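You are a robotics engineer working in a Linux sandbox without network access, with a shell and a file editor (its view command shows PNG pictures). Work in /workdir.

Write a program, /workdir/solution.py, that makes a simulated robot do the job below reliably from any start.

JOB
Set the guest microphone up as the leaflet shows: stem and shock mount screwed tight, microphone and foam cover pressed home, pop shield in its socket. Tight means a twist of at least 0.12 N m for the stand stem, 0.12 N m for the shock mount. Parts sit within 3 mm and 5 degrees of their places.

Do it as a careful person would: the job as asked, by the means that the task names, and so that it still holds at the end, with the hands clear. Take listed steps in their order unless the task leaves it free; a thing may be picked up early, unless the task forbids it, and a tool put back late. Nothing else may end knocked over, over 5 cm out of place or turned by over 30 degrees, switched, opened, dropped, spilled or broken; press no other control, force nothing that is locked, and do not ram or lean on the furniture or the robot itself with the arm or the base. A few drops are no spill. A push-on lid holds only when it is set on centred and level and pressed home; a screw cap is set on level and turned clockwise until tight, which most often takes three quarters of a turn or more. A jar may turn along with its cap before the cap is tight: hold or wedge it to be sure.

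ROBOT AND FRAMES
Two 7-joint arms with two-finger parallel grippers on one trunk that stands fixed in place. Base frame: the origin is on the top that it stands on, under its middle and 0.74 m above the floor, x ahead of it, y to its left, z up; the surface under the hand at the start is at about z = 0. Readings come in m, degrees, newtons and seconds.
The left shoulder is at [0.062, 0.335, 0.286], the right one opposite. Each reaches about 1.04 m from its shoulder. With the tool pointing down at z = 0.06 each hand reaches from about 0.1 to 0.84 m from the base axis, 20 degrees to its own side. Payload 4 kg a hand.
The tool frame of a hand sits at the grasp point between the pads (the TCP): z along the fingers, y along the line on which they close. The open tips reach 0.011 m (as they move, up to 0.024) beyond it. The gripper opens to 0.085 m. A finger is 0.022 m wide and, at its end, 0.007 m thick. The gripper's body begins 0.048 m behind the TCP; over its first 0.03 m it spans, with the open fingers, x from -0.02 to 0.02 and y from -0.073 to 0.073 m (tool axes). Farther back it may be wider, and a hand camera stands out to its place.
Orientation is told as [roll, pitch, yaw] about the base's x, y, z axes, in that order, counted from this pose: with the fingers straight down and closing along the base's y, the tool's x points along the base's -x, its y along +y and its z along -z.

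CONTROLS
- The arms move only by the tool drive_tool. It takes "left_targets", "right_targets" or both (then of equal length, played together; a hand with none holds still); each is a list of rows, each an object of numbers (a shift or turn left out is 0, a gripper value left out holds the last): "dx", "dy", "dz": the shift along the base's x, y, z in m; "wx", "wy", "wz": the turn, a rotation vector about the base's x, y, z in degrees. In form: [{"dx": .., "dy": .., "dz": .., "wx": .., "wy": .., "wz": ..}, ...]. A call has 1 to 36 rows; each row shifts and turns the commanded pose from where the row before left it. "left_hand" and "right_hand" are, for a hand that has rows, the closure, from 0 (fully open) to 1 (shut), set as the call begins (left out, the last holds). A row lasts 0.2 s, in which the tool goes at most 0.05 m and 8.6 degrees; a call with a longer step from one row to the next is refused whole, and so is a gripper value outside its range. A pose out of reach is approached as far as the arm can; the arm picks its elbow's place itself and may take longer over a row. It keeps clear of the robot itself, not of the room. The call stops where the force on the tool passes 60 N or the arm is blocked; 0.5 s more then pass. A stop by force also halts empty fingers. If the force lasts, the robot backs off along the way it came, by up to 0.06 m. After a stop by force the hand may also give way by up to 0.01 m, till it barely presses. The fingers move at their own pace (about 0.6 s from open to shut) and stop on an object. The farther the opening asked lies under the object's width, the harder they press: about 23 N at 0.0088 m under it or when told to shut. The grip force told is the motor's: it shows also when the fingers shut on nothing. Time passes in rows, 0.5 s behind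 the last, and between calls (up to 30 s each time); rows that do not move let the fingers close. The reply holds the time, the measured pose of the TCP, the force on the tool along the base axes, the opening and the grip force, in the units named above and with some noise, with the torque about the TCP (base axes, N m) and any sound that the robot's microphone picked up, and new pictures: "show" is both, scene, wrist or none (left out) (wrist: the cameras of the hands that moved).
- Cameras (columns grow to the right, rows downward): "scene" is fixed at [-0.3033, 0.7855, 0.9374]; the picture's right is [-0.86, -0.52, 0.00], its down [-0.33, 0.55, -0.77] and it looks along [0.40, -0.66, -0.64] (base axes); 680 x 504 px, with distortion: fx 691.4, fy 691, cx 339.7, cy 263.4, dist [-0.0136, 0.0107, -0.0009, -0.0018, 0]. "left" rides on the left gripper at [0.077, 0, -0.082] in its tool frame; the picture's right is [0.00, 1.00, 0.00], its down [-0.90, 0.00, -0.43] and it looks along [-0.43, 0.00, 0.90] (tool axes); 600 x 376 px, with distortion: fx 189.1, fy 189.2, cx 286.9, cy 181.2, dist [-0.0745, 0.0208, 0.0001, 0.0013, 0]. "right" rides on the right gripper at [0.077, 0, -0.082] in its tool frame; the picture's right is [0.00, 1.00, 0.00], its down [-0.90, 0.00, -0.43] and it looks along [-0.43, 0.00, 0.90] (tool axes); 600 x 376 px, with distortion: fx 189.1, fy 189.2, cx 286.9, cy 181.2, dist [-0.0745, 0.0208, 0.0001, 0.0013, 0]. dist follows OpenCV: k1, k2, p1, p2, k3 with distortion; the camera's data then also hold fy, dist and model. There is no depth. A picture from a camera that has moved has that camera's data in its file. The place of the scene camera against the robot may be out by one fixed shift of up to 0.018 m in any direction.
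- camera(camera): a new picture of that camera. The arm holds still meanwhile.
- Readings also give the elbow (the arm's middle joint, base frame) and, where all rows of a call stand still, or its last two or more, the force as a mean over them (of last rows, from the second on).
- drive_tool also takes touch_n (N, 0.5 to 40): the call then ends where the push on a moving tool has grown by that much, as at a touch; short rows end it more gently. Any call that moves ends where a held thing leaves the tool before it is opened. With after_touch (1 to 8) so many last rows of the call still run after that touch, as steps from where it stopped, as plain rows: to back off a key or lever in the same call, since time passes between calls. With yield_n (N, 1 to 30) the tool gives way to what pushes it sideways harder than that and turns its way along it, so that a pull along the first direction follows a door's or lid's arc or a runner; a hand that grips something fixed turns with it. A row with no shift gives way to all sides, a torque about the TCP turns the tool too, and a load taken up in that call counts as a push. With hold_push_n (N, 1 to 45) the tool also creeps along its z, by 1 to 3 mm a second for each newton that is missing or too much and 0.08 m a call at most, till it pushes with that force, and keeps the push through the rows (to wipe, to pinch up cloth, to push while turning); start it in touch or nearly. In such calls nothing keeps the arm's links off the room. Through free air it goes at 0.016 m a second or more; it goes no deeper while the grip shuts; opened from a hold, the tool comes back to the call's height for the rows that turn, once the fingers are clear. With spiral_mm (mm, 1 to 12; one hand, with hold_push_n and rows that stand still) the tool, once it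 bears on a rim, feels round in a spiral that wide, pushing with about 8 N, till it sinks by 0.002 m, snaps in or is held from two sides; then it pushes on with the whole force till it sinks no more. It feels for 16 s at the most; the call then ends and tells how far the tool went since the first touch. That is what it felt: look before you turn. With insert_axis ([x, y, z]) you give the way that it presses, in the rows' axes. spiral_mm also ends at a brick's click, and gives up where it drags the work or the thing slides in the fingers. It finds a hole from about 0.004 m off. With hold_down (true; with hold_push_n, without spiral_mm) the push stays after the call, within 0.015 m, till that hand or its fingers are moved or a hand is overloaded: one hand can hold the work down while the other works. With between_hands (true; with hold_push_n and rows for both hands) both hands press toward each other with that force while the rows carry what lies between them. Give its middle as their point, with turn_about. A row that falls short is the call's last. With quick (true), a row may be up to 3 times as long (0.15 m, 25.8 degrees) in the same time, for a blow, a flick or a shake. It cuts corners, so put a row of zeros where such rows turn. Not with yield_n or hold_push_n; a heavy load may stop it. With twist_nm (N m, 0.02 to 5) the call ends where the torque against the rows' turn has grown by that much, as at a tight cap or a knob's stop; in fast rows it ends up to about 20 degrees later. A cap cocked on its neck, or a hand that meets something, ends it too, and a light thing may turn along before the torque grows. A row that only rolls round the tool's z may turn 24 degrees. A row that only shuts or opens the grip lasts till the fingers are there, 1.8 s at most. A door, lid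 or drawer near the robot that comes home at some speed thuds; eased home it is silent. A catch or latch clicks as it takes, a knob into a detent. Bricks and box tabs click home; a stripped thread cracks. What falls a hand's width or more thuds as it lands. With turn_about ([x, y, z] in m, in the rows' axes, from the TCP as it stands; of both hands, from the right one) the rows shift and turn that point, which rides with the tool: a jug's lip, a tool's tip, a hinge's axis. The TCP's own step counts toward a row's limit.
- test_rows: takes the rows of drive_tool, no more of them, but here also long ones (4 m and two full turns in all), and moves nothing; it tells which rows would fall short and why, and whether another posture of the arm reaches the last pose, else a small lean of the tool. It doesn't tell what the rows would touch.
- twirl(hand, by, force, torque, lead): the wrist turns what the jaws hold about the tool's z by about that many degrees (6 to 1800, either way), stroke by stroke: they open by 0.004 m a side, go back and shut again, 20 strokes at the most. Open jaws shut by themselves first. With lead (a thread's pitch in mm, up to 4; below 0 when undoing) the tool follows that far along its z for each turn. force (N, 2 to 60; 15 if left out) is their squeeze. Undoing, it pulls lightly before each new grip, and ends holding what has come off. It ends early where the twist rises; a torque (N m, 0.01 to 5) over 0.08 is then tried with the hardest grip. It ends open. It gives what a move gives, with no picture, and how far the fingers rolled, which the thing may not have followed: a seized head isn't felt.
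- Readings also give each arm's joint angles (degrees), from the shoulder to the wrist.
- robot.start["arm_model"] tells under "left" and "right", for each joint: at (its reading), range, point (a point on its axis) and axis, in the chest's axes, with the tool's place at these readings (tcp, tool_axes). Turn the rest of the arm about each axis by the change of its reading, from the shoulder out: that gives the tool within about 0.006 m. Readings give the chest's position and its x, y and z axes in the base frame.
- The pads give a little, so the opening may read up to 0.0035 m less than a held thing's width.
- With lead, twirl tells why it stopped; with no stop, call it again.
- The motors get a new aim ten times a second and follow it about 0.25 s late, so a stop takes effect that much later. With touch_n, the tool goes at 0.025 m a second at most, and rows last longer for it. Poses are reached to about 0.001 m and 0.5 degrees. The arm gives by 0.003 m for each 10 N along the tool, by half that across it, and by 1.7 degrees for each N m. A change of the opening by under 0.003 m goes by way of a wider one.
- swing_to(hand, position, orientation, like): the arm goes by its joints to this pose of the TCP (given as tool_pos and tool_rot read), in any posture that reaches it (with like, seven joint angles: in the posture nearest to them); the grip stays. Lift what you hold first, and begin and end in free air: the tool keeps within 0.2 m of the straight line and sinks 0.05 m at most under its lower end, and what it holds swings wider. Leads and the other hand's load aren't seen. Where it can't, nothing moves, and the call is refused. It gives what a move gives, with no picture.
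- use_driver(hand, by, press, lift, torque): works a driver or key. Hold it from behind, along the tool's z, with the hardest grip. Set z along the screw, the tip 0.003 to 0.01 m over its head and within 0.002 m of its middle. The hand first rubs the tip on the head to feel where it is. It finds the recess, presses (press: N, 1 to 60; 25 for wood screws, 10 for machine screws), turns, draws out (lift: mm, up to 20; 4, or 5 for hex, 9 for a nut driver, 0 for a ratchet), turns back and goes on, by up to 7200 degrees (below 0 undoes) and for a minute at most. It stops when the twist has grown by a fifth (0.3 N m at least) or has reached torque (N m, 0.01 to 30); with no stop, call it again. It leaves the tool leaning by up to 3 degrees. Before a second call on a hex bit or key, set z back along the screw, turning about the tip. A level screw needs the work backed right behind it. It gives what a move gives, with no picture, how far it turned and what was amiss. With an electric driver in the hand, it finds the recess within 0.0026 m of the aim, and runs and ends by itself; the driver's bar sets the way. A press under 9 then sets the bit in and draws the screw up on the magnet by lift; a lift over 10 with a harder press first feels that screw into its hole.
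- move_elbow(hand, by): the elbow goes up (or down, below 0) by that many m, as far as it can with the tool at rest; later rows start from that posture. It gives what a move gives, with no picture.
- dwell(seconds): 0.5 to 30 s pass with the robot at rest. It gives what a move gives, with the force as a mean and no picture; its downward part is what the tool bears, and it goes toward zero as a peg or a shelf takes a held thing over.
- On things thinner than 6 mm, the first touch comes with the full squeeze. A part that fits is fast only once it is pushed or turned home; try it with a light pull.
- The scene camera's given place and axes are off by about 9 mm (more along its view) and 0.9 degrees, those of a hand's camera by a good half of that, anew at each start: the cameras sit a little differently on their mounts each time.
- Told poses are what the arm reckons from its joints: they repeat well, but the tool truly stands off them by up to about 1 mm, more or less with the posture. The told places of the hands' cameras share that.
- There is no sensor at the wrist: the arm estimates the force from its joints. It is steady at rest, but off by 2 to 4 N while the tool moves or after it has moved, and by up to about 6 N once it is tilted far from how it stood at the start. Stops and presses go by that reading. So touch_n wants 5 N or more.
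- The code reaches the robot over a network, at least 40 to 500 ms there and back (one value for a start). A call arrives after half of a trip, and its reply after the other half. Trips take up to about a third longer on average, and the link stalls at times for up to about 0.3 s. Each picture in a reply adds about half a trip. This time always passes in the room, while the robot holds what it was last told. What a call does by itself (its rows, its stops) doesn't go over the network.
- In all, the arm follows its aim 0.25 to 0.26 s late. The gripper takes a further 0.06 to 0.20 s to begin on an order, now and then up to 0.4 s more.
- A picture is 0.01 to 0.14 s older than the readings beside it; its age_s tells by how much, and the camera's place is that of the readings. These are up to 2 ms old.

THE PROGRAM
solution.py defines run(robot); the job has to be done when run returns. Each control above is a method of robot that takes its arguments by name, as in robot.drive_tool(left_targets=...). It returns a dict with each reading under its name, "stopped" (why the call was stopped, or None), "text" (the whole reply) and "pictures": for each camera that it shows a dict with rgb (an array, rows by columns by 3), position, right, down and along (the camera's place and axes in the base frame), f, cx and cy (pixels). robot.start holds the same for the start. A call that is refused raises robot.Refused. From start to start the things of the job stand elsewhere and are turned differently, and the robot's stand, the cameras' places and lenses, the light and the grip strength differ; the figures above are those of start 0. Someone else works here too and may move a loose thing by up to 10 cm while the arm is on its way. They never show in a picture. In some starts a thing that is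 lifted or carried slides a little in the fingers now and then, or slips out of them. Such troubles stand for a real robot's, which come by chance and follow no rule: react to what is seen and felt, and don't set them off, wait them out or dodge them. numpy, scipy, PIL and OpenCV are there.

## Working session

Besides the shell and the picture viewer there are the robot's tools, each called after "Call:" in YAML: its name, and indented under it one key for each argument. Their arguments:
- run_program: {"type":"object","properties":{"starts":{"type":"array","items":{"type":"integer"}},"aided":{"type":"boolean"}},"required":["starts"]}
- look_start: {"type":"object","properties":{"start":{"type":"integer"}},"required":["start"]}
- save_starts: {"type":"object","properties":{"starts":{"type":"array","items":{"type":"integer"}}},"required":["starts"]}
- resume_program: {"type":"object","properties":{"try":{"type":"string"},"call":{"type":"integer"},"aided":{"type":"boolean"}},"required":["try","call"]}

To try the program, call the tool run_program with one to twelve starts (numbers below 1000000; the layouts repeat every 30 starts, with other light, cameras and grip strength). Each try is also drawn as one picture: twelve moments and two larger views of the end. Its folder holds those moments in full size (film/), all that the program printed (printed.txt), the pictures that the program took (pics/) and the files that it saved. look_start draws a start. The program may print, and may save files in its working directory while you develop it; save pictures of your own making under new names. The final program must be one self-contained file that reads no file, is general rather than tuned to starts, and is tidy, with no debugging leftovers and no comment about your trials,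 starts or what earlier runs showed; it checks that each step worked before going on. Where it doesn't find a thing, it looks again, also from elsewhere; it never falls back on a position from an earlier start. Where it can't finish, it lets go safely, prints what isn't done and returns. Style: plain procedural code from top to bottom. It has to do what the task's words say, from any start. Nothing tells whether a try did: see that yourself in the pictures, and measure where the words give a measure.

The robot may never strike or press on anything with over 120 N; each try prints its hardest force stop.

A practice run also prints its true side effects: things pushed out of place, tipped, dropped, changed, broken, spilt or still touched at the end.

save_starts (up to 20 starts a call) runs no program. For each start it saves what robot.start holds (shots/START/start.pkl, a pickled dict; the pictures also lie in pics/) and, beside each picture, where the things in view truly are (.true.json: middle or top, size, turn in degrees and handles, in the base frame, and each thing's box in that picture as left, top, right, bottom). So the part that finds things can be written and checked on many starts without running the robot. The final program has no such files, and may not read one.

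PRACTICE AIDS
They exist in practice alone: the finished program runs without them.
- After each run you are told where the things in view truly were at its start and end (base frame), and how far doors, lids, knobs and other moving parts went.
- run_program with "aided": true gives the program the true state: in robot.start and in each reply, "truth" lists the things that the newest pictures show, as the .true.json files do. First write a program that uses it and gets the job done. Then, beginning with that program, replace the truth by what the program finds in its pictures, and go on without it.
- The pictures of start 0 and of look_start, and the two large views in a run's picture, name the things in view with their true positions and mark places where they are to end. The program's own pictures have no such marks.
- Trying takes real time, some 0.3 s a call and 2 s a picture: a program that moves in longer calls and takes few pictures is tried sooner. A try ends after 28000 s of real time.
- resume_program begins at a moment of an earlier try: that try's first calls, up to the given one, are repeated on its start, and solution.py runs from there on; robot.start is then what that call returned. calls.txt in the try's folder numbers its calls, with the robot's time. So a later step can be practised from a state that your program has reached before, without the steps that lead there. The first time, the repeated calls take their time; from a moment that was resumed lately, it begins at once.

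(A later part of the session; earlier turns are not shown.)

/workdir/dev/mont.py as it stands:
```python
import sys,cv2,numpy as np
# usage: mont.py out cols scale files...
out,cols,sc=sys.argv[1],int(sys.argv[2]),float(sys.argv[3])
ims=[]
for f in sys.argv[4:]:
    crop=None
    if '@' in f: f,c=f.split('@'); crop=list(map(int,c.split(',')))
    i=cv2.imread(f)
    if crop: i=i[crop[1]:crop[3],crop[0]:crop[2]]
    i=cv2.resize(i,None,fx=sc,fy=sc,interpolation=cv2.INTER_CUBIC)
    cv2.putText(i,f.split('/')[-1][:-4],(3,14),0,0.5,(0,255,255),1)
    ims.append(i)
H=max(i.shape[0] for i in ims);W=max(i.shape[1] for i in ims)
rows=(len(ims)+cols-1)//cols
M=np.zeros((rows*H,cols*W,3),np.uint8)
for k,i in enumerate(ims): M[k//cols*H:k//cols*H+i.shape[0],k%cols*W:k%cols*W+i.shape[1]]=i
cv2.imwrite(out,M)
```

View /tmp/a.png

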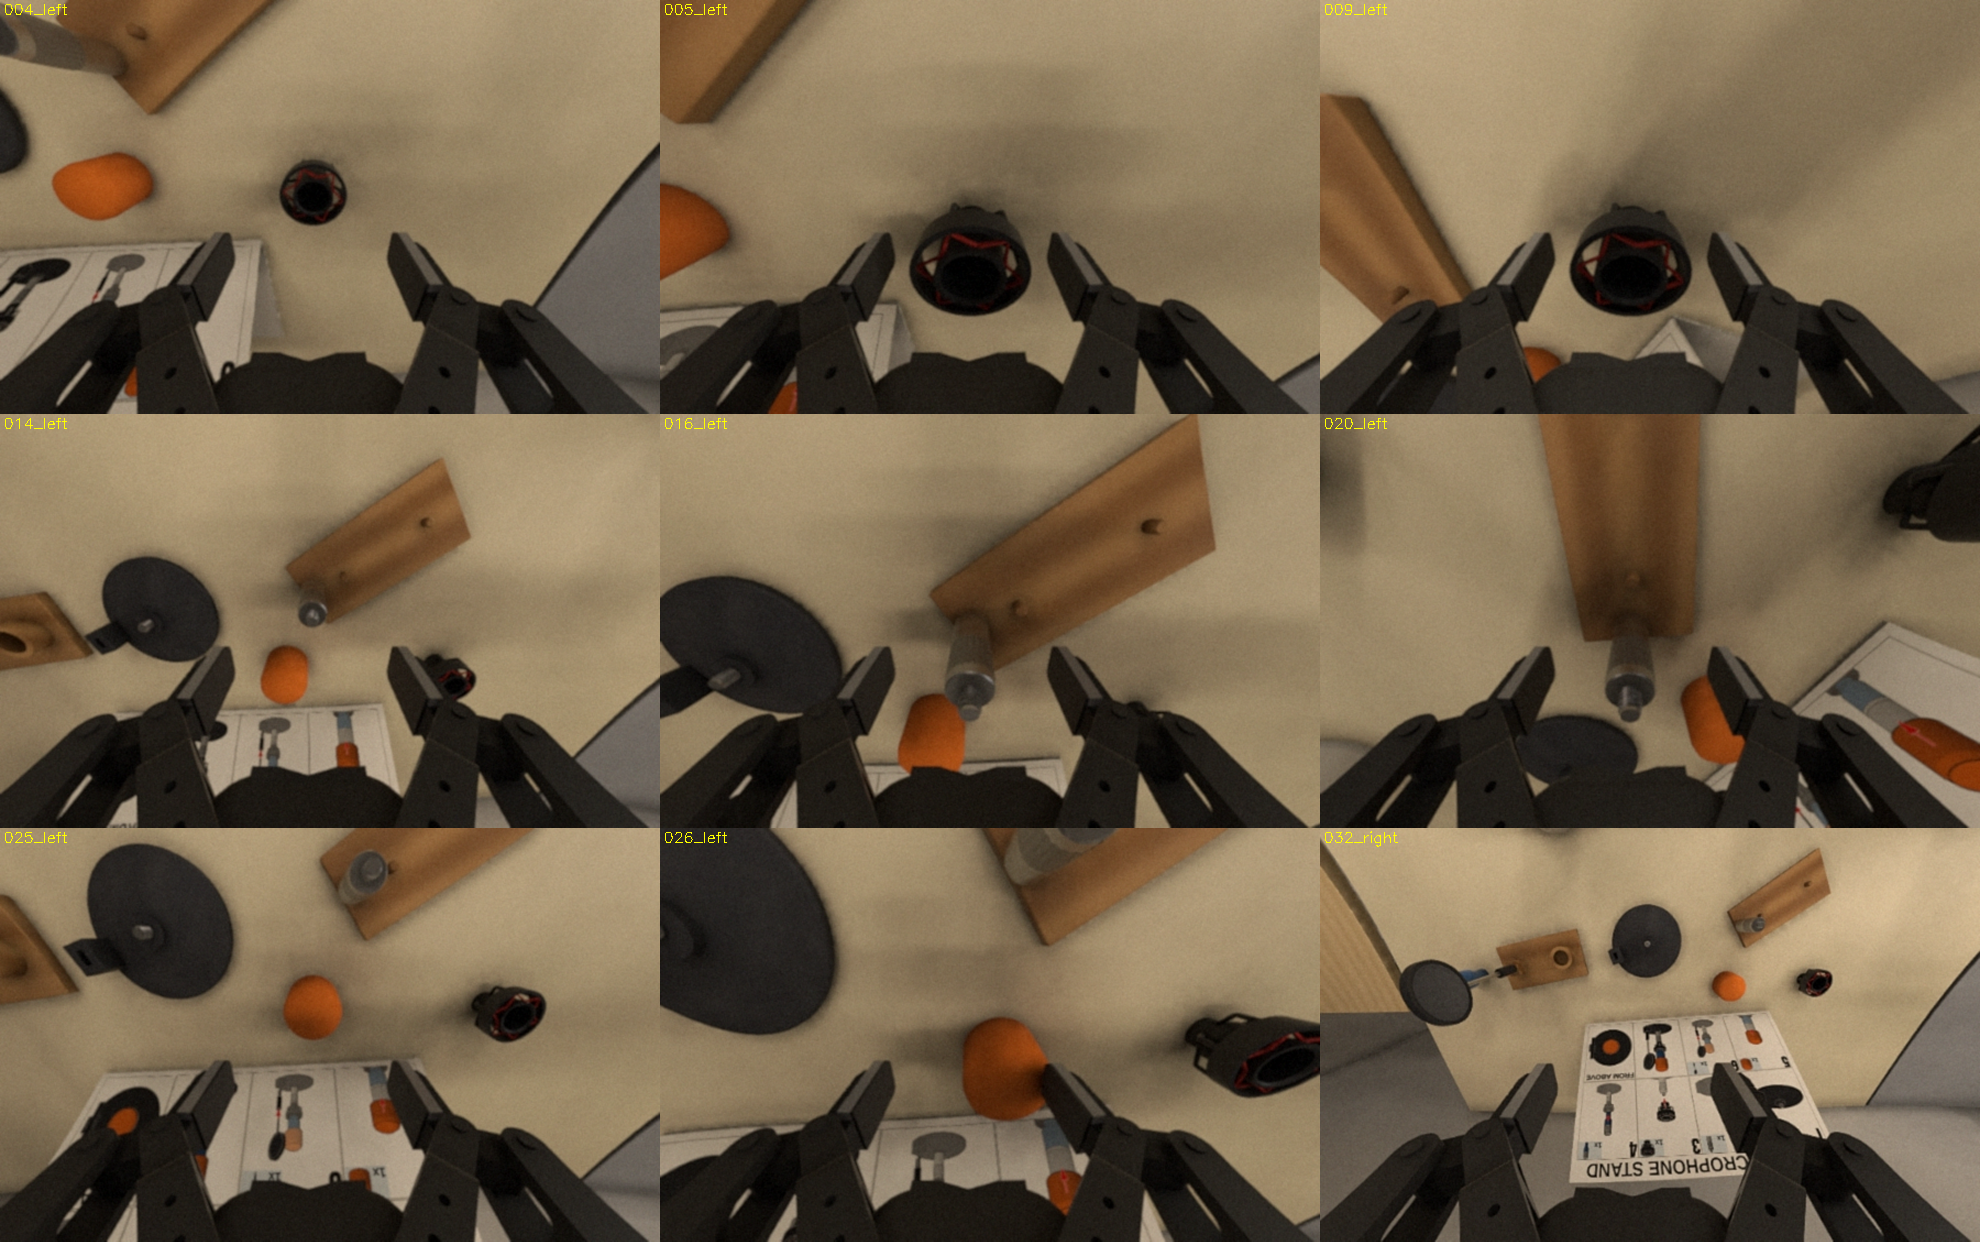

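View /tmp/b.png

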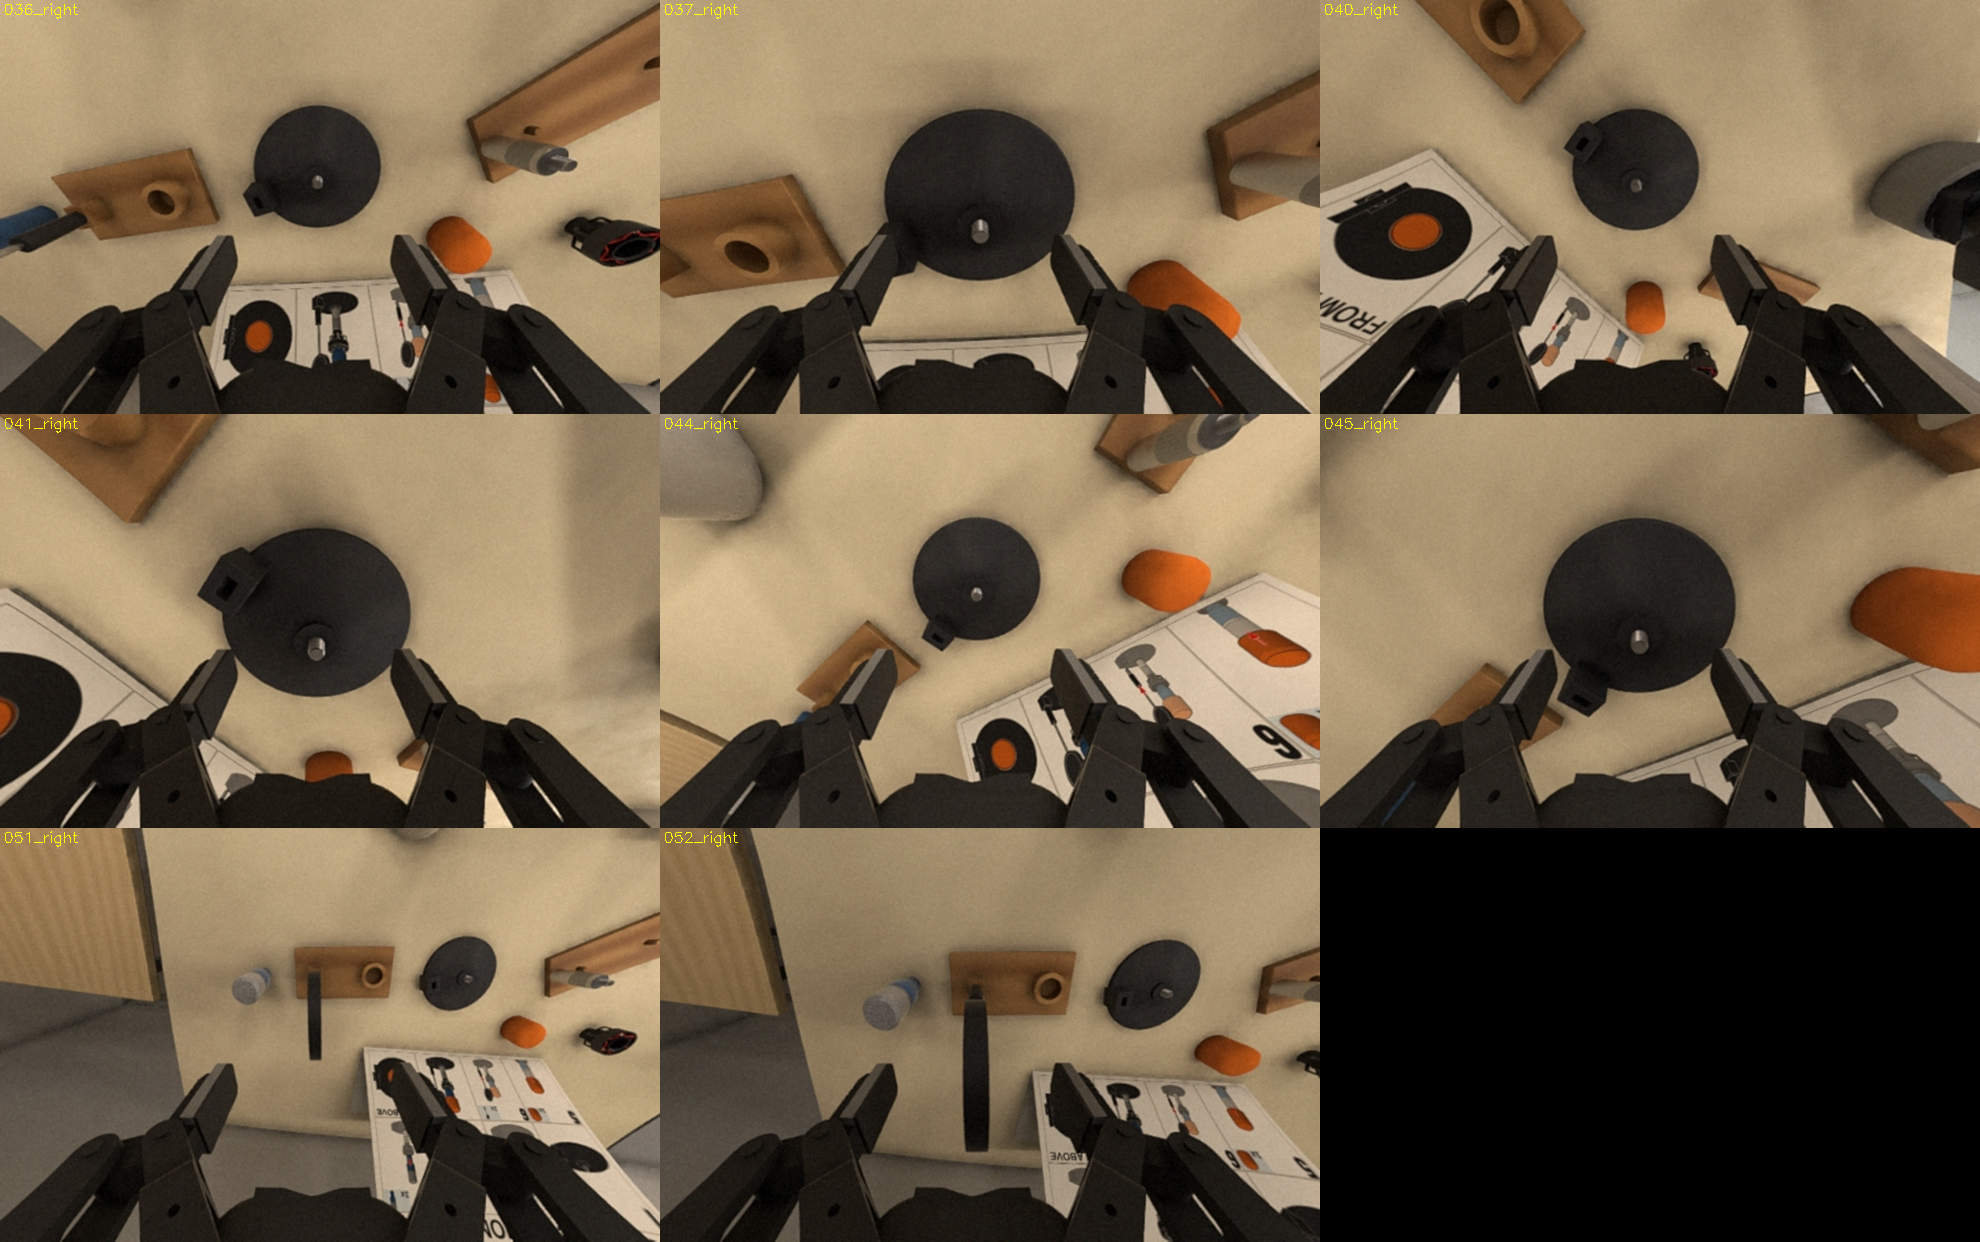

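```bash
cd /workdir; cat > dev/lib.py <<'E'
import numpy as np, pickle, json, sys, os
from scipy.spatial.transform import Rotation as Rot
R0=np.diag([-1.,1,-1])
KEYS=['dx','dy','dz','wx','wy','wz']
S={}
def init(robot):
    S['robot']=robot; S['r']=robot.start; S['T']={}; S['cmd']={}
    upd(robot.start)
    for h in ('left','right'): sync(h)
def upd(r):
    if 'left_tool_pos' in r: S['r']=r
    for t in r.get('truth',[]): S['T'][t['name']]=t
    return r
def pose(h):
    r=S['r']; return np.array(r[h+'_tool_pos']), Rot.from_euler('xyz',r[h+'_tool_rot'],degrees=True).as_matrix()@R0
def sync(h): S['cmd'][h]=pose(h)
def ori(yaw,pitch=0,roll=0): return Rot.from_euler('xyz',[roll,pitch,yaw],degrees=True).as_matrix()@R0
def say(h,r,tag=''):
    std={'stopped','text','time','truth','pictures','chest position','chest axes'}
    ex={k:v for k,v in r.items() if k not in std and not k.startswith('left') and not k.startswith('right')}
    ex.update({k:v for k,v in r.items() if (k.startswith('left') or k.startswith('right')) and k.split('_',1)[-1] not in ('tool_pos','tool_rot','contact_force','moment','opening','gripper_force','joint angles','elbow') and 'joints allow' not in k})
    print(f"[{r['time']}] {tag} {h[0]} p{r[h+'_tool_pos']} r{r[h+'_tool_rot']} F{r[h+'_contact_force']} M{r[h+'_moment']} o{r[h+'_opening']} g{r[h+'_gripper_force']} j7={r[h+'_joint angles'][6]}",r['stopped'] or '',ex or '')
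def drive(h,rows,tag='',close=None,**k):
    if close is not None: k[h+'_hand']=float(close)
    r=upd(S['robot'].drive_tool(**{h+'_targets':[dict(zip(KEYS,map(float,x))) for x in rows]},**k))
    p,Q=S['cmd'][h]
    for x in rows: p=p+np.array(x[:3]); Q=Rot.from_rotvec(x[3:],degrees=True).as_matrix()@Q
    S['cmd'][h]=(p,Q)
    if r['stopped'] or 'hold_push_n' in k: sync(h)
    say(h,r,tag); return r
def go(h,p,R=None,step=0.045,tag='go',hold=0,**k):
    p0,Q=S['cmd'][h]
    if R is None: R=Q
    d=np.array(p)-p0; w=Rot.from_matrix(R@Q.T).as_rotvec(degrees=True)
    n=int(max(1,np.ceil(np.linalg.norm(d)/step),np.ceil(np.linalg.norm(w)/8)))
    return drive(h,[np.r_[d,w]/n]*n+[np.zeros(6)]*hold,tag,**k)
def up(h,dz,**k): return go(h,S['cmd'][h][0]+[0,0,dz],**k)
def still(h,n=1,**k): return drive(h,[np.zeros(6)]*n,**k)
def call(name,h,**k):
    r=upd(getattr(S['robot'],name)(hand=h,**k)); sync(h); say(h,r,name+str(k)); return r
def tr(*names):
    for n in names:
        t=S['T'][n]; print('    ',n,t['centre'],'yaw',t['yaw'],'tilt',t['tilt'],t['foot_top_z'],{k:v for k,v in t.items() if k not in ('name','centre','size','yaw','tilt','foot_top_z','box')} or '')
def cen(n): return np.array(S['T'][n]['centre'])
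def stud():
    t=S['T']['stand foot']; a=np.radians(t['yaw']); return np.array(t['centre'])-0.0025*np.array([np.cos(a),np.sin(a),0])
E
cat > solution.py <<'E'
import sys; sys.path.insert(0,'/workdir/dev')
from lib import *
def run(robot):
    init(robot); h='left'
    up(h,0.1)
    c=cen('stand stem')
    go(h,[c[0],c[1],0.3],ori(-45))
    go(h,[c[0],c[1],0.12],show='wrist'); c=cen('stand stem')
    still(h,2);still(h,2)
    go(h,[c[0],c[1],0.045],close=0.4,show='wrist')
    still(h,close=1,show='wrist'); tr('stand stem')
    up(h,0.08,show='wrist'); tr('stand stem')
    s=stud()
    go(h,[s[0],s[1],0.125],show='wrist'); s=stud()
    go(h,[s[0],s[1],0.09],show='both',hold=2); tr('stand stem','stand foot')
    up(h,-0.03,step=0.002,touch_n=6,show='both'); tr('stand stem','stand foot')
    still(h,3,hold_push_n=8); tr('stand stem','stand foot')
    r=call('twirl',h,by=360,lead=1.5); print(r['text'])
    still(h,show='both'); tr('stand stem','stand foot')
    r=call('twirl',h,by=720,lead=1.5,torque=0.2)
    still(h,show='both'); tr('stand stem','stand foot')
    up(h,0.1,show='both')
E
```

```text
(no output)
```

Call:
run_program:
  starts: [3]
  aided: true

```text
start 3: the program ran to its end; ended at 107 s after 17 calls; force stops 0; side effects: none; picture: runs/005_start3/film.png
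truly, at the start (base frame, m): stand foot middle [0.28, -0.031, 0.019], turned -61.0 degrees; pop shield middle [0.21, -0.423, 0.128], turned -95.0 degrees; stand stem middle [0.191, 0.128, 0.036], turned -149.0 degrees; shock mount middle [0.24, 0.209, 0.024], turned -66.0 degrees; guest microphone middle [0.117, -0.239, 0.058], turned -7.0 degrees; foam cover middle [0.124, -0.109, 0.027], turned -92.0 degrees; microphone leaflet middle [0.53, -0.033, 0.133], turned -83.0 degrees; peg board middle [0.305, 0.179, 0.011], turned -120.0 degrees; parts block middle [0.214, -0.373, 0.019], turned -95.0 degrees
truly, at the end (base frame, m): stand foot middle [0.28, -0.031, 0.019], turned -61.0 degrees; pop shield middle [0.21, -0.423, 0.128], turned -95.0 degrees; stand stem middle [0.279, -0.028, 0.064], turned -149.0 degrees; shock mount middle [0.24, 0.209, 0.024], turned -66.0 degrees; guest microphone middle [0.117, -0.239, 0.058], turned -7.0 degrees; foam cover middle [0.124, -0.109, 0.027], turned -92.0 degrees; microphone leaflet middle [0.53, -0.033, 0.133], turned -83.0 degrees; peg board middle [0.305, 0.179, 0.011], turned -120.0 degrees; parts block middle [0.214, -0.373, 0.019], turned -95.0 degrees
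0.0, 0.038] 
[16.3]  l p[0.2785, -0.0279, 0.0776] r[0.1, 0.1, -44.9] F[-1.9, 2.0, 7.8] M[0.06, 0.01, 0.12] o0.0227 g26.4 j7=145.1  {'left_mean force': [-1.59, 1.8, 6.47], 'right_mean force': [0.99, 0.26, 1.04]}
     stand stem [0.279, -0.028, 0.068] yaw -149.0 tilt 0 [0.032, 0.104] 
     stand foot [0.28, -0.031, 0.019] yaw -61.0 tilt 0 [0.0, 0.038] 
[47.0] twirl{'by': 360, 'lead': 1.5} l p[0.2791, -0.0288, 0.0769] r[0.2, 0.1, -44.9] F[0.6, -0.6, 0.2] M[0.03, 0.16, 0.14] o0.0349 g0.0 j7=125.6  {'fingers rolled': 360.0, 'strokes': 3, 'left_mean force': [0.63, -0.44, 0.09], 'right_mean force': [0.69, 1.25, 0.63]}
time: 47.0
left_tool_pos: [0.2791, -0.0288, 0.0769]
left_tool_rot: [0.2, 0.1, -44.9]
left_contact_force: [0.6, -0.6, 0.2]
left_mean force: [0.63, -0.44, 0.09]
left_moment: [0.03, 0.16, 0.14]
left_opening: 0.0349
left_gripper_force: 0.0
left_joint angles: [26.9, 44.3, -48.9, 108.3, 44.5, 48.9, 125.6]
left_elbow: [0.322, 0.2049, 0.5911]
right_tool_pos: [0.5417, -0.3668, 0.2808]
right_tool_rot: [0.0, 0.1, 0.3]
right_contact_force: [0.8, 1.1, 0.7]
right_mean force: [0.69, 1.25, 0.63]
right_moment: [-0.36, 0.23, 0.13]
right_opening: 0.0853
right_gripper_force: 0.0
right_joint angles: [27.1, 31.1, 53.3, 80.3, -24.7, 80.9, -153.7]
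right_elbow: [0.261, -0.236, 0.643]
chest position: [-0.0, -0.0, 0.2859]
chest axes: [[1.0, 0.0, 0.0], [0.0, 1.0, 0.0], [0.0, 0.0, 1.0]]
fingers rolled: 360.0
strokes: 3
[47.7]  l p[0.2792, -0.0288, 0.077] r[0.2, 0.1, -44.9] F[0.7, -0.7, 0.4] M[0.05, 0.16, 0.14] o0.0349 g0.1 j7=125.6  {'left_mean force': [0.62, -0.74, 0.23], 'right_mean force': [0.95, 1.13, 0.6]}
     stand stem [0.279, -0.028, 0.067] yaw -149.0 tilt 0 [0.031, 0.103] 
     stand foot [0.28, -0.031, 0.019] yaw -61.0 tilt 0 [0.0, 0.038] 
[105.2] twirl{'by': 720, 'lead': 1.5, 'torque': 0.2} l p[0.2789, -0.0286, 0.0744] r[0.4, 0.0, -45.5] F[0.8, 0.4, 0.4] M[-0.04, 0.19, 0.03] o0.0349 g0.1 j7=122.2  {'fingers rolled': 720.0, 'strokes': 5, 'left_mean force': [0.68, 0.31, 0.5], 'right_mean force': [1.0, 1.44, 0.16]}
[106.0]  l p[0.2789, -0.0286, 0.0743] r[0.4, 0.0, -45.5] F[0.7, 0.4, 0.5] M[-0.05, 0.16, 0.04] o0.0349 g0.1 j7=122.2  {'left_mean force': [0.76, 0.39, 0.43], 'right_mean force': [0.75, 1.25, 0.22]}
     stand stem [0.279, -0.028, 0.064] yaw -149.0 tilt 0 [0.028, 0.1] 
     stand foot [0.28, -0.031, 0.019] yaw -61.0 tilt 0 [0.0, 0.038] 
[107.3] go l p[0.2787, -0.0278, 0.1742] r[0.3, -0.1, -45.5] F[0.1, -0.2, -0.8] M[0.04, 0.12, -0.03] o0.0349 g0.1 j7=130.7
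```

```bash
cd /workdir; cut -c1-250 runs/005_start3/printed.txt | head -24; cd runs/005_start3/pics; ls *.png; python3 /workdir/dev/mont.py /tmp/a.png 3 1.1 $(ls *left.png | tail -9)
```

```text
[1.2] go l p[0.4546, 0.0617, 0.3454] r[-0.1, 0.0, 0.0] F[0.2, -0.1, -0.9] M[0.09, 0.13, 0.08] o0.0853 g0.0 j7=138.2  
[3.3] go l p[0.1902, 0.1285, 0.3001] r[0.2, -0.1, -45.0] F[1.2, -1.7, -1.2] M[0.34, 0.28, 0.04] o0.0853 g0.0 j7=175.0  
[4.9] go l p[0.1906, 0.1287, 0.1201] r[0.1, 0.2, -44.9] F[-0.2, 1.3, 0.3] M[-0.24, 0.13, 0.08] o0.0853 g0.1 j7=153.8  
[5.9]  l p[0.1908, 0.1288, 0.1203] r[0.1, 0.0, -44.9] F[-0.2, 1.5, 0.6] M[-0.28, 0.16, 0.1] o0.0853 g0.2 j7=153.7  {'left_mean force': [-0.22, 1.51, 0.49], 'right_mean force': [1.04, 1.08, 0.56]}
[6.9]  l p[0.1908, 0.1288, 0.1203] r[0.1, 0.0, -44.9] F[-0.2, 1.6, 0.6] M[-0.31, 0.17, 0.1] o0.0853 g0.0 j7=153.8  {'left_mean force': [-0.2, 1.54, 0.61], 'right_mean force': [1.17, 1.19, 0.34]}
[7.9] go l p[0.1906, 0.1281, 0.0449] r[0.0, 0.2, -44.8] F[0.3, 0.0, 0.5] M[-0.01, 0.19, 0.11] o0.0511 g0.0 j7=136.1  
[9.1]  l p[0.1905, 0.1284, 0.0451] r[0.1, 0.1, -44.9] F[-0.4, 0.0, 0.0] M[-0.02, 0.15, 0.06] o0.0227 g26.8 j7=135.9  {'left_mean force': [-0.16, -0.02, -0.13], 'right_mean force': [0.85, 2.0, -0.09]}
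     stand stem [0.191, 0.128, 0.036] yaw -149.0 tilt 0 [0.0, 0.072] 
[10.1] go l p[0.1905, 0.1285, 0.1251] r[0.1, 0.1, -44.9] F[0.1, -0.1, -1.0] M[0.03, 0.11, -0.03] o0.0227 g25.9 j7=153.9  
     stand stem [0.191, 0.128, 0.116] yaw -149.0 tilt 0 [0.08, 0.152] 
[11.5] go l p[0.2786, -0.0288, 0.1248] r[0.2, 0.2, -44.9] F[-2.2, 1.8, -2.1] M[-0.33, -0.2, -0.06] o0.0227 g26.8 j7=148.4  
[12.7] go l p[0.2782, -0.0281, 0.0901] r[0.1, 0.1, -44.9] F[0.4, -0.7, -1.9] M[0.12, 0.19, 0.05] o0.0227 g26.3 j7=146.0  {'left_mean force': [0.51, -0.36, -2.41], 'right_mean force': [1.12, 1.01, 0.94]}
     stand stem [0.279, -0.028, 0.081] yaw -149.0 tilt 0 [0.045, 0.117] 
     stand foot [0.28, -0.031, 0.019] yaw -61.0 tilt 0 [0.0, 0.038] 
[15.0] go l p[0.2785, -0.0279, 0.0776] r[0.1, 0.1, -44.9] F[-0.7, 0.7, 1.4] M[0.0, 0.02, 0.11] o0.0227 g26.5 j7=145.2 stopped in row 8 (left hand): the force on the tool changed by as much as was asked; the commanded pose now lies on the row's line, 
     stand stem [0.279, -0.028, 0.068] yaw -149.0 tilt 0 [0.032, 0.104] 
     stand foot [0.28, -0.031, 0.019] yaw -61.0 tilt 0 [0.0, 0.038] 
[16.3]  l p[0.2785, -0.0279, 0.0776] r[0.1, 0.1, -44.9] F[-1.9, 2.0, 7.8] M[0.06, 0.01, 0.12] o0.0227 g26.4 j7=145.1  {'left_mean force': [-1.59, 1.8, 6.47], 'right_mean force': [0.99, 0.26, 1.04]}
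     stand stem [0.279, -0.028, 0.068] yaw -149.0 tilt 0 [0.032, 0.104] 
     stand foot [0.28, -0.031, 0.019] yaw -61.0 tilt 0 [0.0, 0.038] 
[47.0] twirl{'by': 360, 'lead': 1.5} l p[0.2791, -0.0288, 0.0769] r[0.2, 0.1, -44.9] F[0.6, -0.6, 0.2] M[0.03, 0.16, 0.14] o0.0349 g0.0 j7=125.6  {'fingers rolled': 360.0, 'strokes': 3, 'left_mean force': [0.63, -0.44, 0.09], 'right_mean force': [0.6
time: 47.0
left_tool_pos: [0.2791, -0.0288, 0.0769]
left_tool_rot: [0.2, 0.1, -44.9]
000_left.png
000_right.png
000_scene.png
003_left.png
007_left.png
008_left.png
009_left.png
010_left.png
012_left.png
012_scene.png
013_left.png
013_scene.png
017_left.png
017_scene.png
020_left.png
020_scene.png
021_left.png
021_scene.png
```

View /tmp/a.png

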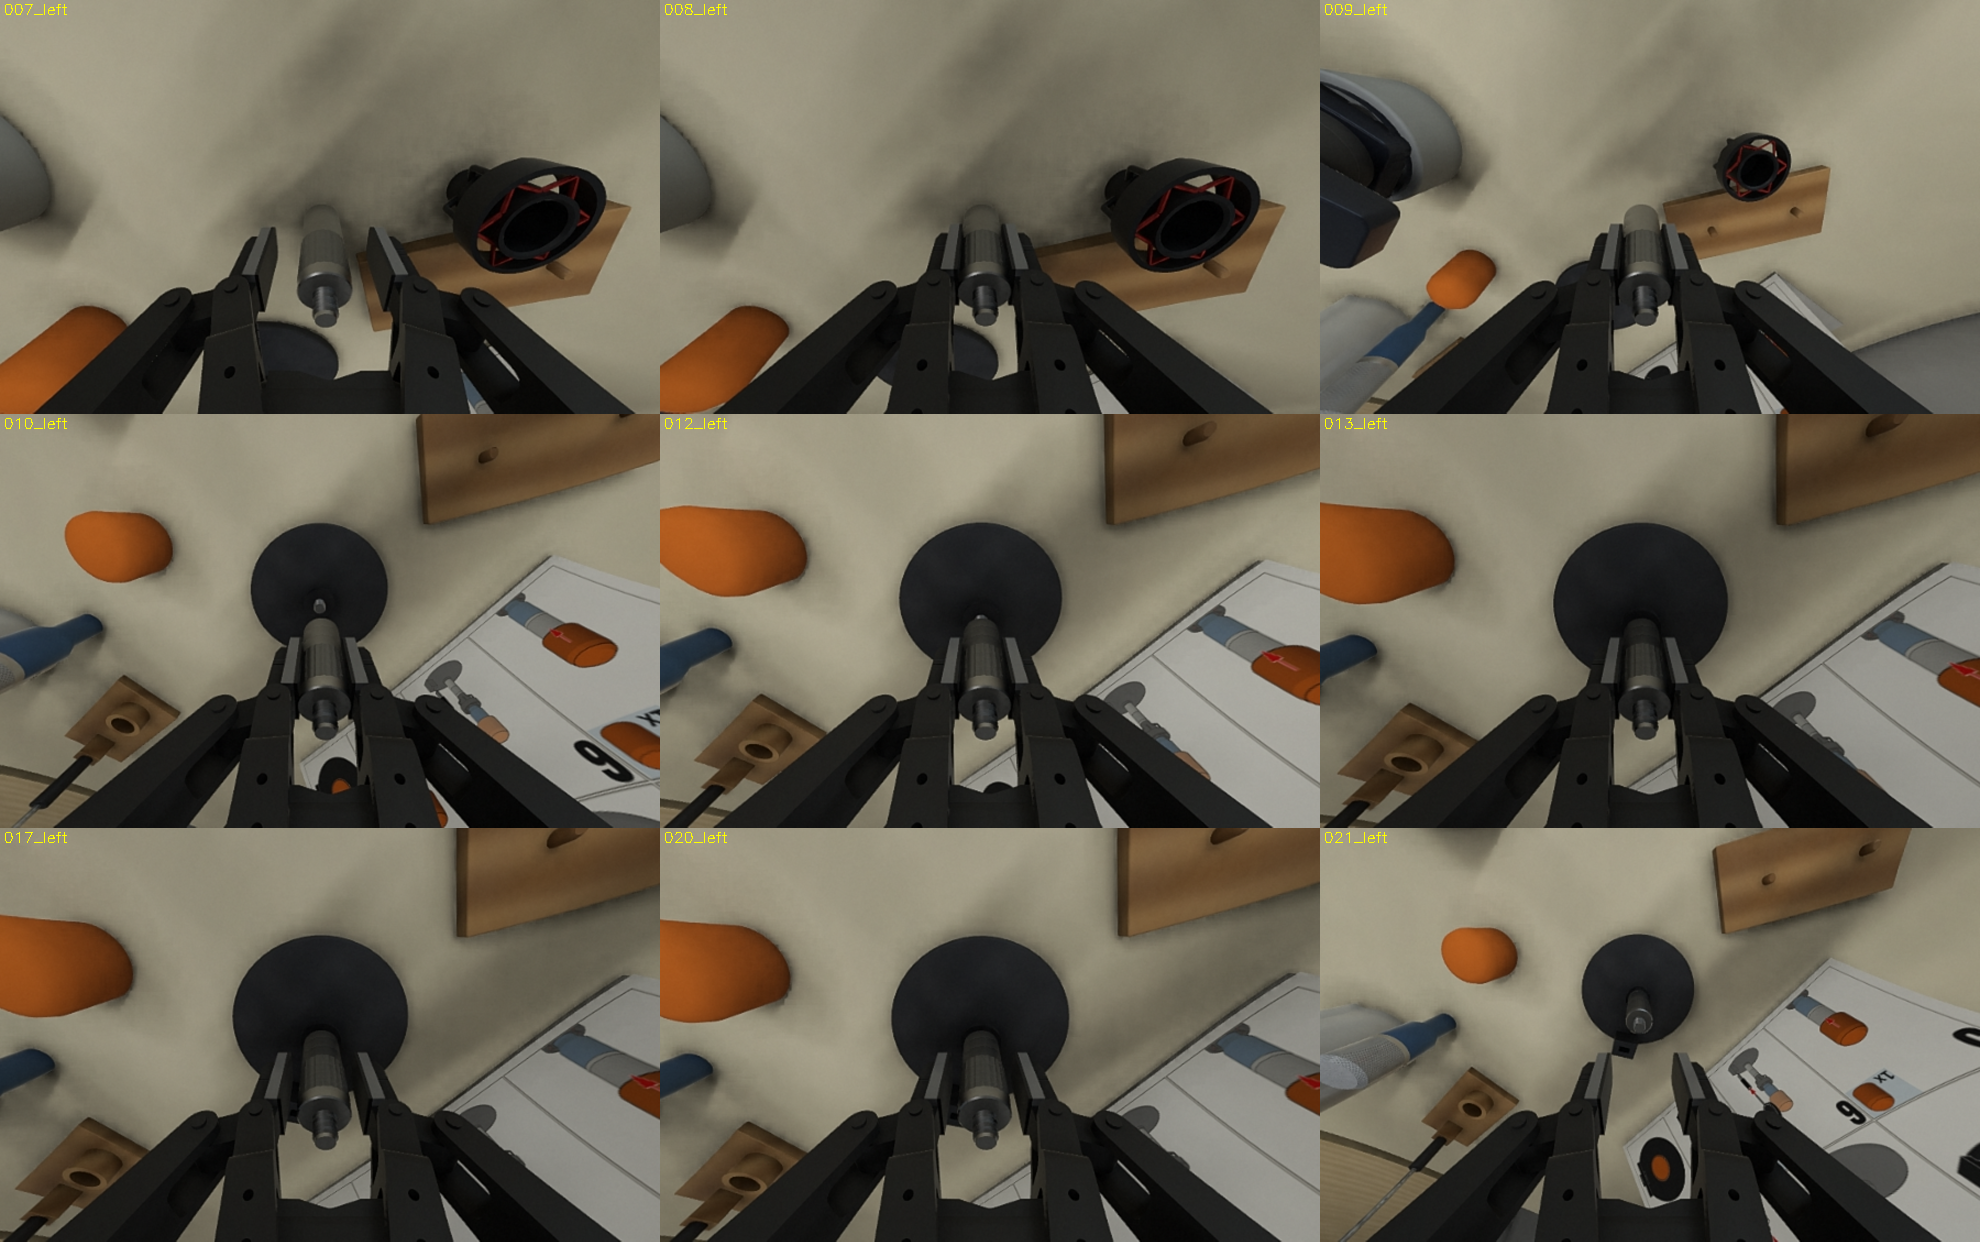

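View /workdir/runs/005_start3/film.png

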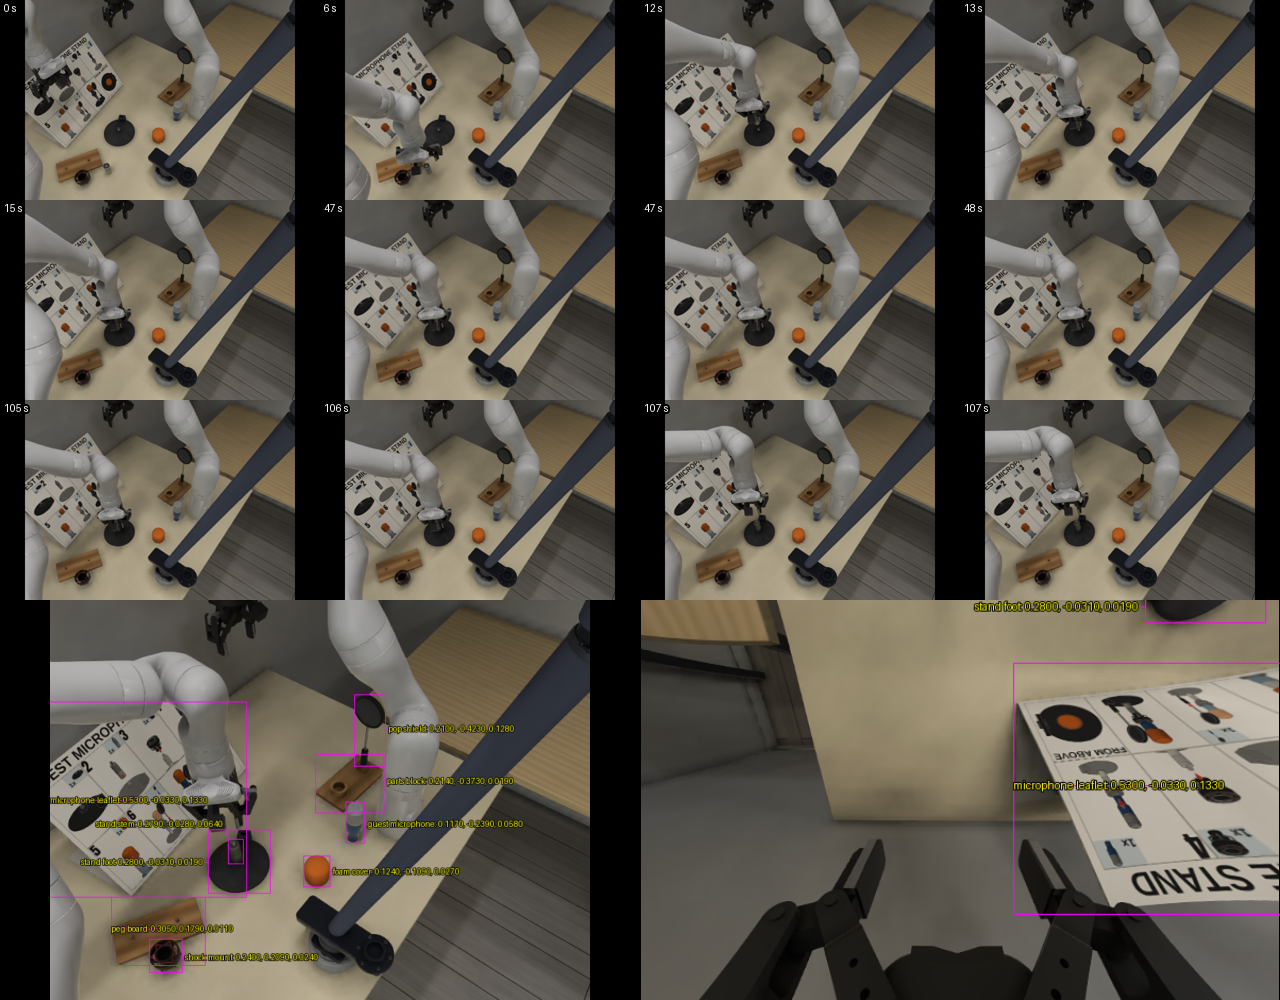

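```bash
cd /workdir; cat runs/005_start3/calls.txt | tail -5; grep -o "stopped in row.*" runs/005_start3/printed.txt; cat > solution.py <<'E'
import sys; sys.path.insert(0,'/workdir/dev')
from lib import *
def run(robot):
    init(robot); h='left'
    r=call('twirl',h,by=1440,lead=1.5,torque=0.2)
    still(h,show='wrist'); tr('stand stem','stand foot')
    still(h,close=1)
    for k in range(6):
        drive(h,[[0,0,0,0,0,-1.5]]*2+[[0]*6]*2,tag='tw'); tr('stand stem','stand foot')
    still(h,close=0.3)
    up(h,0.1,show='wrist')
E
```

```text
13 47.0 s twirl
14 47.7 s drive_tool
15 105.2 s twirl
16 106.0 s drive_tool
17 107.3 s drive_tool
stopped in row 8 (left hand): the force on the tool changed by as much as was asked; the commanded pose now lies on the row's line, as far along as the tool got {'stopped in row 8 (left hand)': "the force on the tool changed by as much as was asked; the commanded pose now lies on the row's line, as far along as the tool got"}
```

Call:
resume_program:
  try: "005_start3"
  call: 16
  aided: true

```text
start 3: the program ran to its end; ended at 157 s after 11 calls; force stops 0; side effects: none; picture: runs/006_start3/film.png
truly, at the start (base frame, m): stand foot middle [0.28, -0.031, 0.019], turned -61.0 degrees; pop shield middle [0.21, -0.423, 0.128], turned -95.0 degrees; stand stem middle [0.191, 0.128, 0.036], turned -149.0 degrees; shock mount middle [0.24, 0.209, 0.024], turned -66.0 degrees; guest microphone middle [0.117, -0.239, 0.058], turned -7.0 degrees; foam cover middle [0.124, -0.109, 0.027], turned -92.0 degrees; microphone leaflet middle [0.53, -0.033, 0.133], turned -83.0 degrees; peg board middle [0.305, 0.179, 0.011], turned -120.0 degrees; parts block middle [0.214, -0.373, 0.019], turned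 -95.0 degrees
truly, at the end (base frame, m): stand foot middle [0.28, -0.031, 0.019], turned -61.0 degrees; pop shield middle [0.21, -0.423, 0.128], turned -95.0 degrees; stand stem middle [0.279, -0.028, 0.062], turned -149.0 degrees; shock mount middle [0.24, 0.209, 0.024], turned -66.0 degrees; guest microphone middle [0.117, -0.239, 0.058], turned -7.0 degrees; foam cover middle [0.124, -0.109, 0.027], turned -92.0 degrees; microphone leaflet middle [0.53, -0.033, 0.133], turned -83.0 degrees; peg board middle [0.305, 0.179, 0.011], turned -120.0 degrees; parts block middle [0.214, -0.373, 0.019], turned -95.0 degrees
.11] o0.0227 g26.6 j7=70.6  {'left_mean force': [0.94, 0.22, 0.78], 'right_mean force': [3.09, 1.95, 0.33]}
[147.7] tw l p[0.2792, -0.0281, 0.0736] r[-0.1, -0.7, 13.5] F[1.7, -0.8, 0.5] M[-0.03, 0.17, 0.46] o0.0227 g26.8 j7=72.8  {'left_mean force': [1.48, -0.99, 0.56], 'right_mean force': [2.84, 2.24, 0.18]}
     stand stem [0.279, -0.028, 0.062] yaw -149.0 tilt 0 [0.026, 0.098] 
     stand foot [0.28, -0.031, 0.019] yaw -61.0 tilt 0 [0.0, 0.038] 
[149.0] tw l p[0.2796, -0.0282, 0.0735] r[-0.1, -0.8, 10.5] F[2.2, 0.9, 0.6] M[-0.06, 0.06, 0.37] o0.0227 g27.0 j7=75.1  {'left_mean force': [1.65, 0.48, 0.64], 'right_mean force': [3.04, 2.27, 0.26]}
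     stand stem [0.279, -0.028, 0.062] yaw -149.0 tilt 0 [0.026, 0.098] 
     stand foot [0.28, -0.031, 0.019] yaw -61.0 tilt 0 [0.0, 0.038] 
[150.4] tw l p[0.279, -0.0283, 0.0737] r[0.0, -0.8, 7.7] F[-0.8, -0.4, 1.2] M[0.0, 0.05, 0.29] o0.0227 g26.7 j7=77.3  {'left_mean force': [-0.47, -0.17, 1.19], 'right_mean force': [2.94, 2.27, 0.19]}
     stand stem [0.279, -0.028, 0.062] yaw -149.0 tilt 0 [0.026, 0.098] 
     stand foot [0.28, -0.031, 0.019] yaw -61.0 tilt 0 [0.0, 0.038] 
[151.8] tw l p[0.2797, -0.0282, 0.0735] r[0.0, -0.8, 4.6] F[-0.3, 0.4, 0.7] M[-0.08, -0.09, 0.18] o0.0227 g27.0 j7=79.8  {'left_mean force': [-0.35, 0.55, 0.87], 'right_mean force': [2.58, 2.09, 0.07]}
     stand stem [0.279, -0.028, 0.062] yaw -149.0 tilt 0 [0.026, 0.098] 
     stand foot [0.28, -0.031, 0.019] yaw -61.0 tilt 0 [0.0, 0.038] 
[153.1] tw l p[0.2793, -0.0283, 0.0735] r[0.0, -0.9, 1.5] F[-1.0, -1.2, -0.1] M[0.13, 0.06, 0.18] o0.0227 g26.9 j7=82.1  {'left_mean force': [-0.89, -1.04, -0.09], 'right_mean force': [2.52, 1.69, 0.06]}
     stand stem [0.279, -0.028, 0.062] yaw -149.0 tilt 0 [0.026, 0.098] 
     stand foot [0.28, -0.031, 0.019] yaw -61.0 tilt 0 [0.0, 0.038] 
[154.5] tw l p[0.2797, -0.0283, 0.0735] r[0.0, -0.9, -1.3] F[-0.5, -1.6, -0.3] M[0.15, -0.04, 0.25] o0.0223 g27.2 j7=84.4  {'left_mean force': [-0.62, -1.64, -0.2], 'right_mean force': [2.36, 1.68, -0.09]}
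     stand stem [0.279, -0.028, 0.062] yaw -149.0 tilt 0 [0.026, 0.098] 
     stand foot [0.28, -0.031, 0.019] yaw -61.0 tilt 0 [0.0, 0.038] 
[155.7]  l p[0.2796, -0.0283, 0.0734] r[0.0, -0.9, -1.8] F[-0.5, -1.5, -0.4] M[0.2, -0.01, -0.06] o0.0598 g0.1 j7=84.8  {'left_mean force': [-0.59, -1.4, -0.33], 'right_mean force': [2.22, 1.72, 0.01]}
[156.8] go l p[0.2785, -0.0278, 0.1736] r[-0.2, -1.0, -1.8] F[0.6, -0.2, -0.2] M[0.05, 0.28, 0.03] o0.0598 g0.0 j7=93.3
```

```bash
cd /workdir; cut -c1-400 runs/006*/printed.txt
```

```text
[144.3] twirl{'by': 1440, 'lead': 1.5, 'torque': 0.2} l p[0.2788, -0.0282, 0.0736] r[-0.1, -0.7, 16.1] F[0.7, 0.4, 0.8] M[-0.06, 0.25, 0.12] o0.0349 g0.1 j7=70.6 the twist at the wrist rose to the torque asked for {'fingers rolled': 346.0, 'strokes': 4, 'left_mean force': [0.55, 0.36, 0.79], 'right_mean force': [2.93, 2.09, 0.5]}
[145.1]  l p[0.2788, -0.0282, 0.0736] r[-0.1, -0.7, 16.1] F[0.7, 0.3, 0.7] M[-0.04, 0.24, 0.11] o0.0349 g0.0 j7=70.6  {'left_mean force': [0.75, 0.33, 0.82], 'right_mean force': [3.14, 1.79, 0.37]}
     stand stem [0.279, -0.028, 0.062] yaw -149.0 tilt 0 [0.026, 0.098] 
     stand foot [0.28, -0.031, 0.019] yaw -61.0 tilt 0 [0.0, 0.038] 
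[146.3]  l p[0.2788, -0.0282, 0.0736] r[-0.1, -0.7, 16.1] F[1.0, 0.1, 0.9] M[-0.03, 0.27, 0.11] o0.0227 g26.6 j7=70.6  {'left_mean force': [0.94, 0.22, 0.78], 'right_mean force': [3.09, 1.95, 0.33]}
[147.7] tw l p[0.2792, -0.0281, 0.0736] r[-0.1, -0.7, 13.5] F[1.7, -0.8, 0.5] M[-0.03, 0.17, 0.46] o0.0227 g26.8 j7=72.8  {'left_mean force': [1.48, -0.99, 0.56], 'right_mean force': [2.84, 2.24, 0.18]}
     stand stem [0.279, -0.028, 0.062] yaw -149.0 tilt 0 [0.026, 0.098] 
     stand foot [0.28, -0.031, 0.019] yaw -61.0 tilt 0 [0.0, 0.038] 
[149.0] tw l p[0.2796, -0.0282, 0.0735] r[-0.1, -0.8, 10.5] F[2.2, 0.9, 0.6] M[-0.06, 0.06, 0.37] o0.0227 g27.0 j7=75.1  {'left_mean force': [1.65, 0.48, 0.64], 'right_mean force': [3.04, 2.27, 0.26]}
     stand stem [0.279, -0.028, 0.062] yaw -149.0 tilt 0 [0.026, 0.098] 
     stand foot [0.28, -0.031, 0.019] yaw -61.0 tilt 0 [0.0, 0.038] 
[150.4] tw l p[0.279, -0.0283, 0.0737] r[0.0, -0.8, 7.7] F[-0.8, -0.4, 1.2] M[0.0, 0.05, 0.29] o0.0227 g26.7 j7=77.3  {'left_mean force': [-0.47, -0.17, 1.19], 'right_mean force': [2.94, 2.27, 0.19]}
     stand stem [0.279, -0.028, 0.062] yaw -149.0 tilt 0 [0.026, 0.098] 
     stand foot [0.28, -0.031, 0.019] yaw -61.0 tilt 0 [0.0, 0.038] 
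[151.8] tw l p[0.2797, -0.0282, 0.0735] r[0.0, -0.8, 4.6] F[-0.3, 0.4, 0.7] M[-0.08, -0.09, 0.18] o0.0227 g27.0 j7=79.8  {'left_mean force': [-0.35, 0.55, 0.87], 'right_mean force': [2.58, 2.09, 0.07]}
     stand stem [0.279, -0.028, 0.062] yaw -149.0 tilt 0 [0.026, 0.098] 
     stand foot [0.28, -0.031, 0.019] yaw -61.0 tilt 0 [0.0, 0.038] 
[153.1] tw l p[0.2793, -0.0283, 0.0735] r[0.0, -0.9, 1.5] F[-1.0, -1.2, -0.1] M[0.13, 0.06, 0.18] o0.0227 g26.9 j7=82.1  {'left_mean force': [-0.89, -1.04, -0.09], 'right_mean force': [2.52, 1.69, 0.06]}
     stand stem [0.279, -0.028, 0.062] yaw -149.0 tilt 0 [0.026, 0.098] 
     stand foot [0.28, -0.031, 0.019] yaw -61.0 tilt 0 [0.0, 0.038] 
[154.5] tw l p[0.2797, -0.0283, 0.0735] r[0.0, -0.9, -1.3] F[-0.5, -1.6, -0.3] M[0.15, -0.04, 0.25] o0.0223 g27.2 j7=84.4  {'left_mean force': [-0.62, -1.64, -0.2], 'right_mean force': [2.36, 1.68, -0.09]}
     stand stem [0.279, -0.028, 0.062] yaw -149.0 tilt 0 [0.026, 0.098] 
     stand foot [0.28, -0.031, 0.019] yaw -61.0 tilt 0 [0.0, 0.038] 
[155.7]  l p[0.2796, -0.0283, 0.0734] r[0.0, -0.9, -1.8] F[-0.5, -1.5, -0.4] M[0.2, -0.01, -0.06] o0.0598 g0.1 j7=84.8  {'left_mean force': [-0.59, -1.4, -0.33], 'right_mean force': [2.22, 1.72, 0.01]}
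[156.8] go l p[0.2785, -0.0278, 0.1736] r[-0.2, -1.0, -1.8] F[0.6, -0.2, -0.2] M[0.05, 0.28, 0.03] o0.0598 g0.0 j7=93.3  
```

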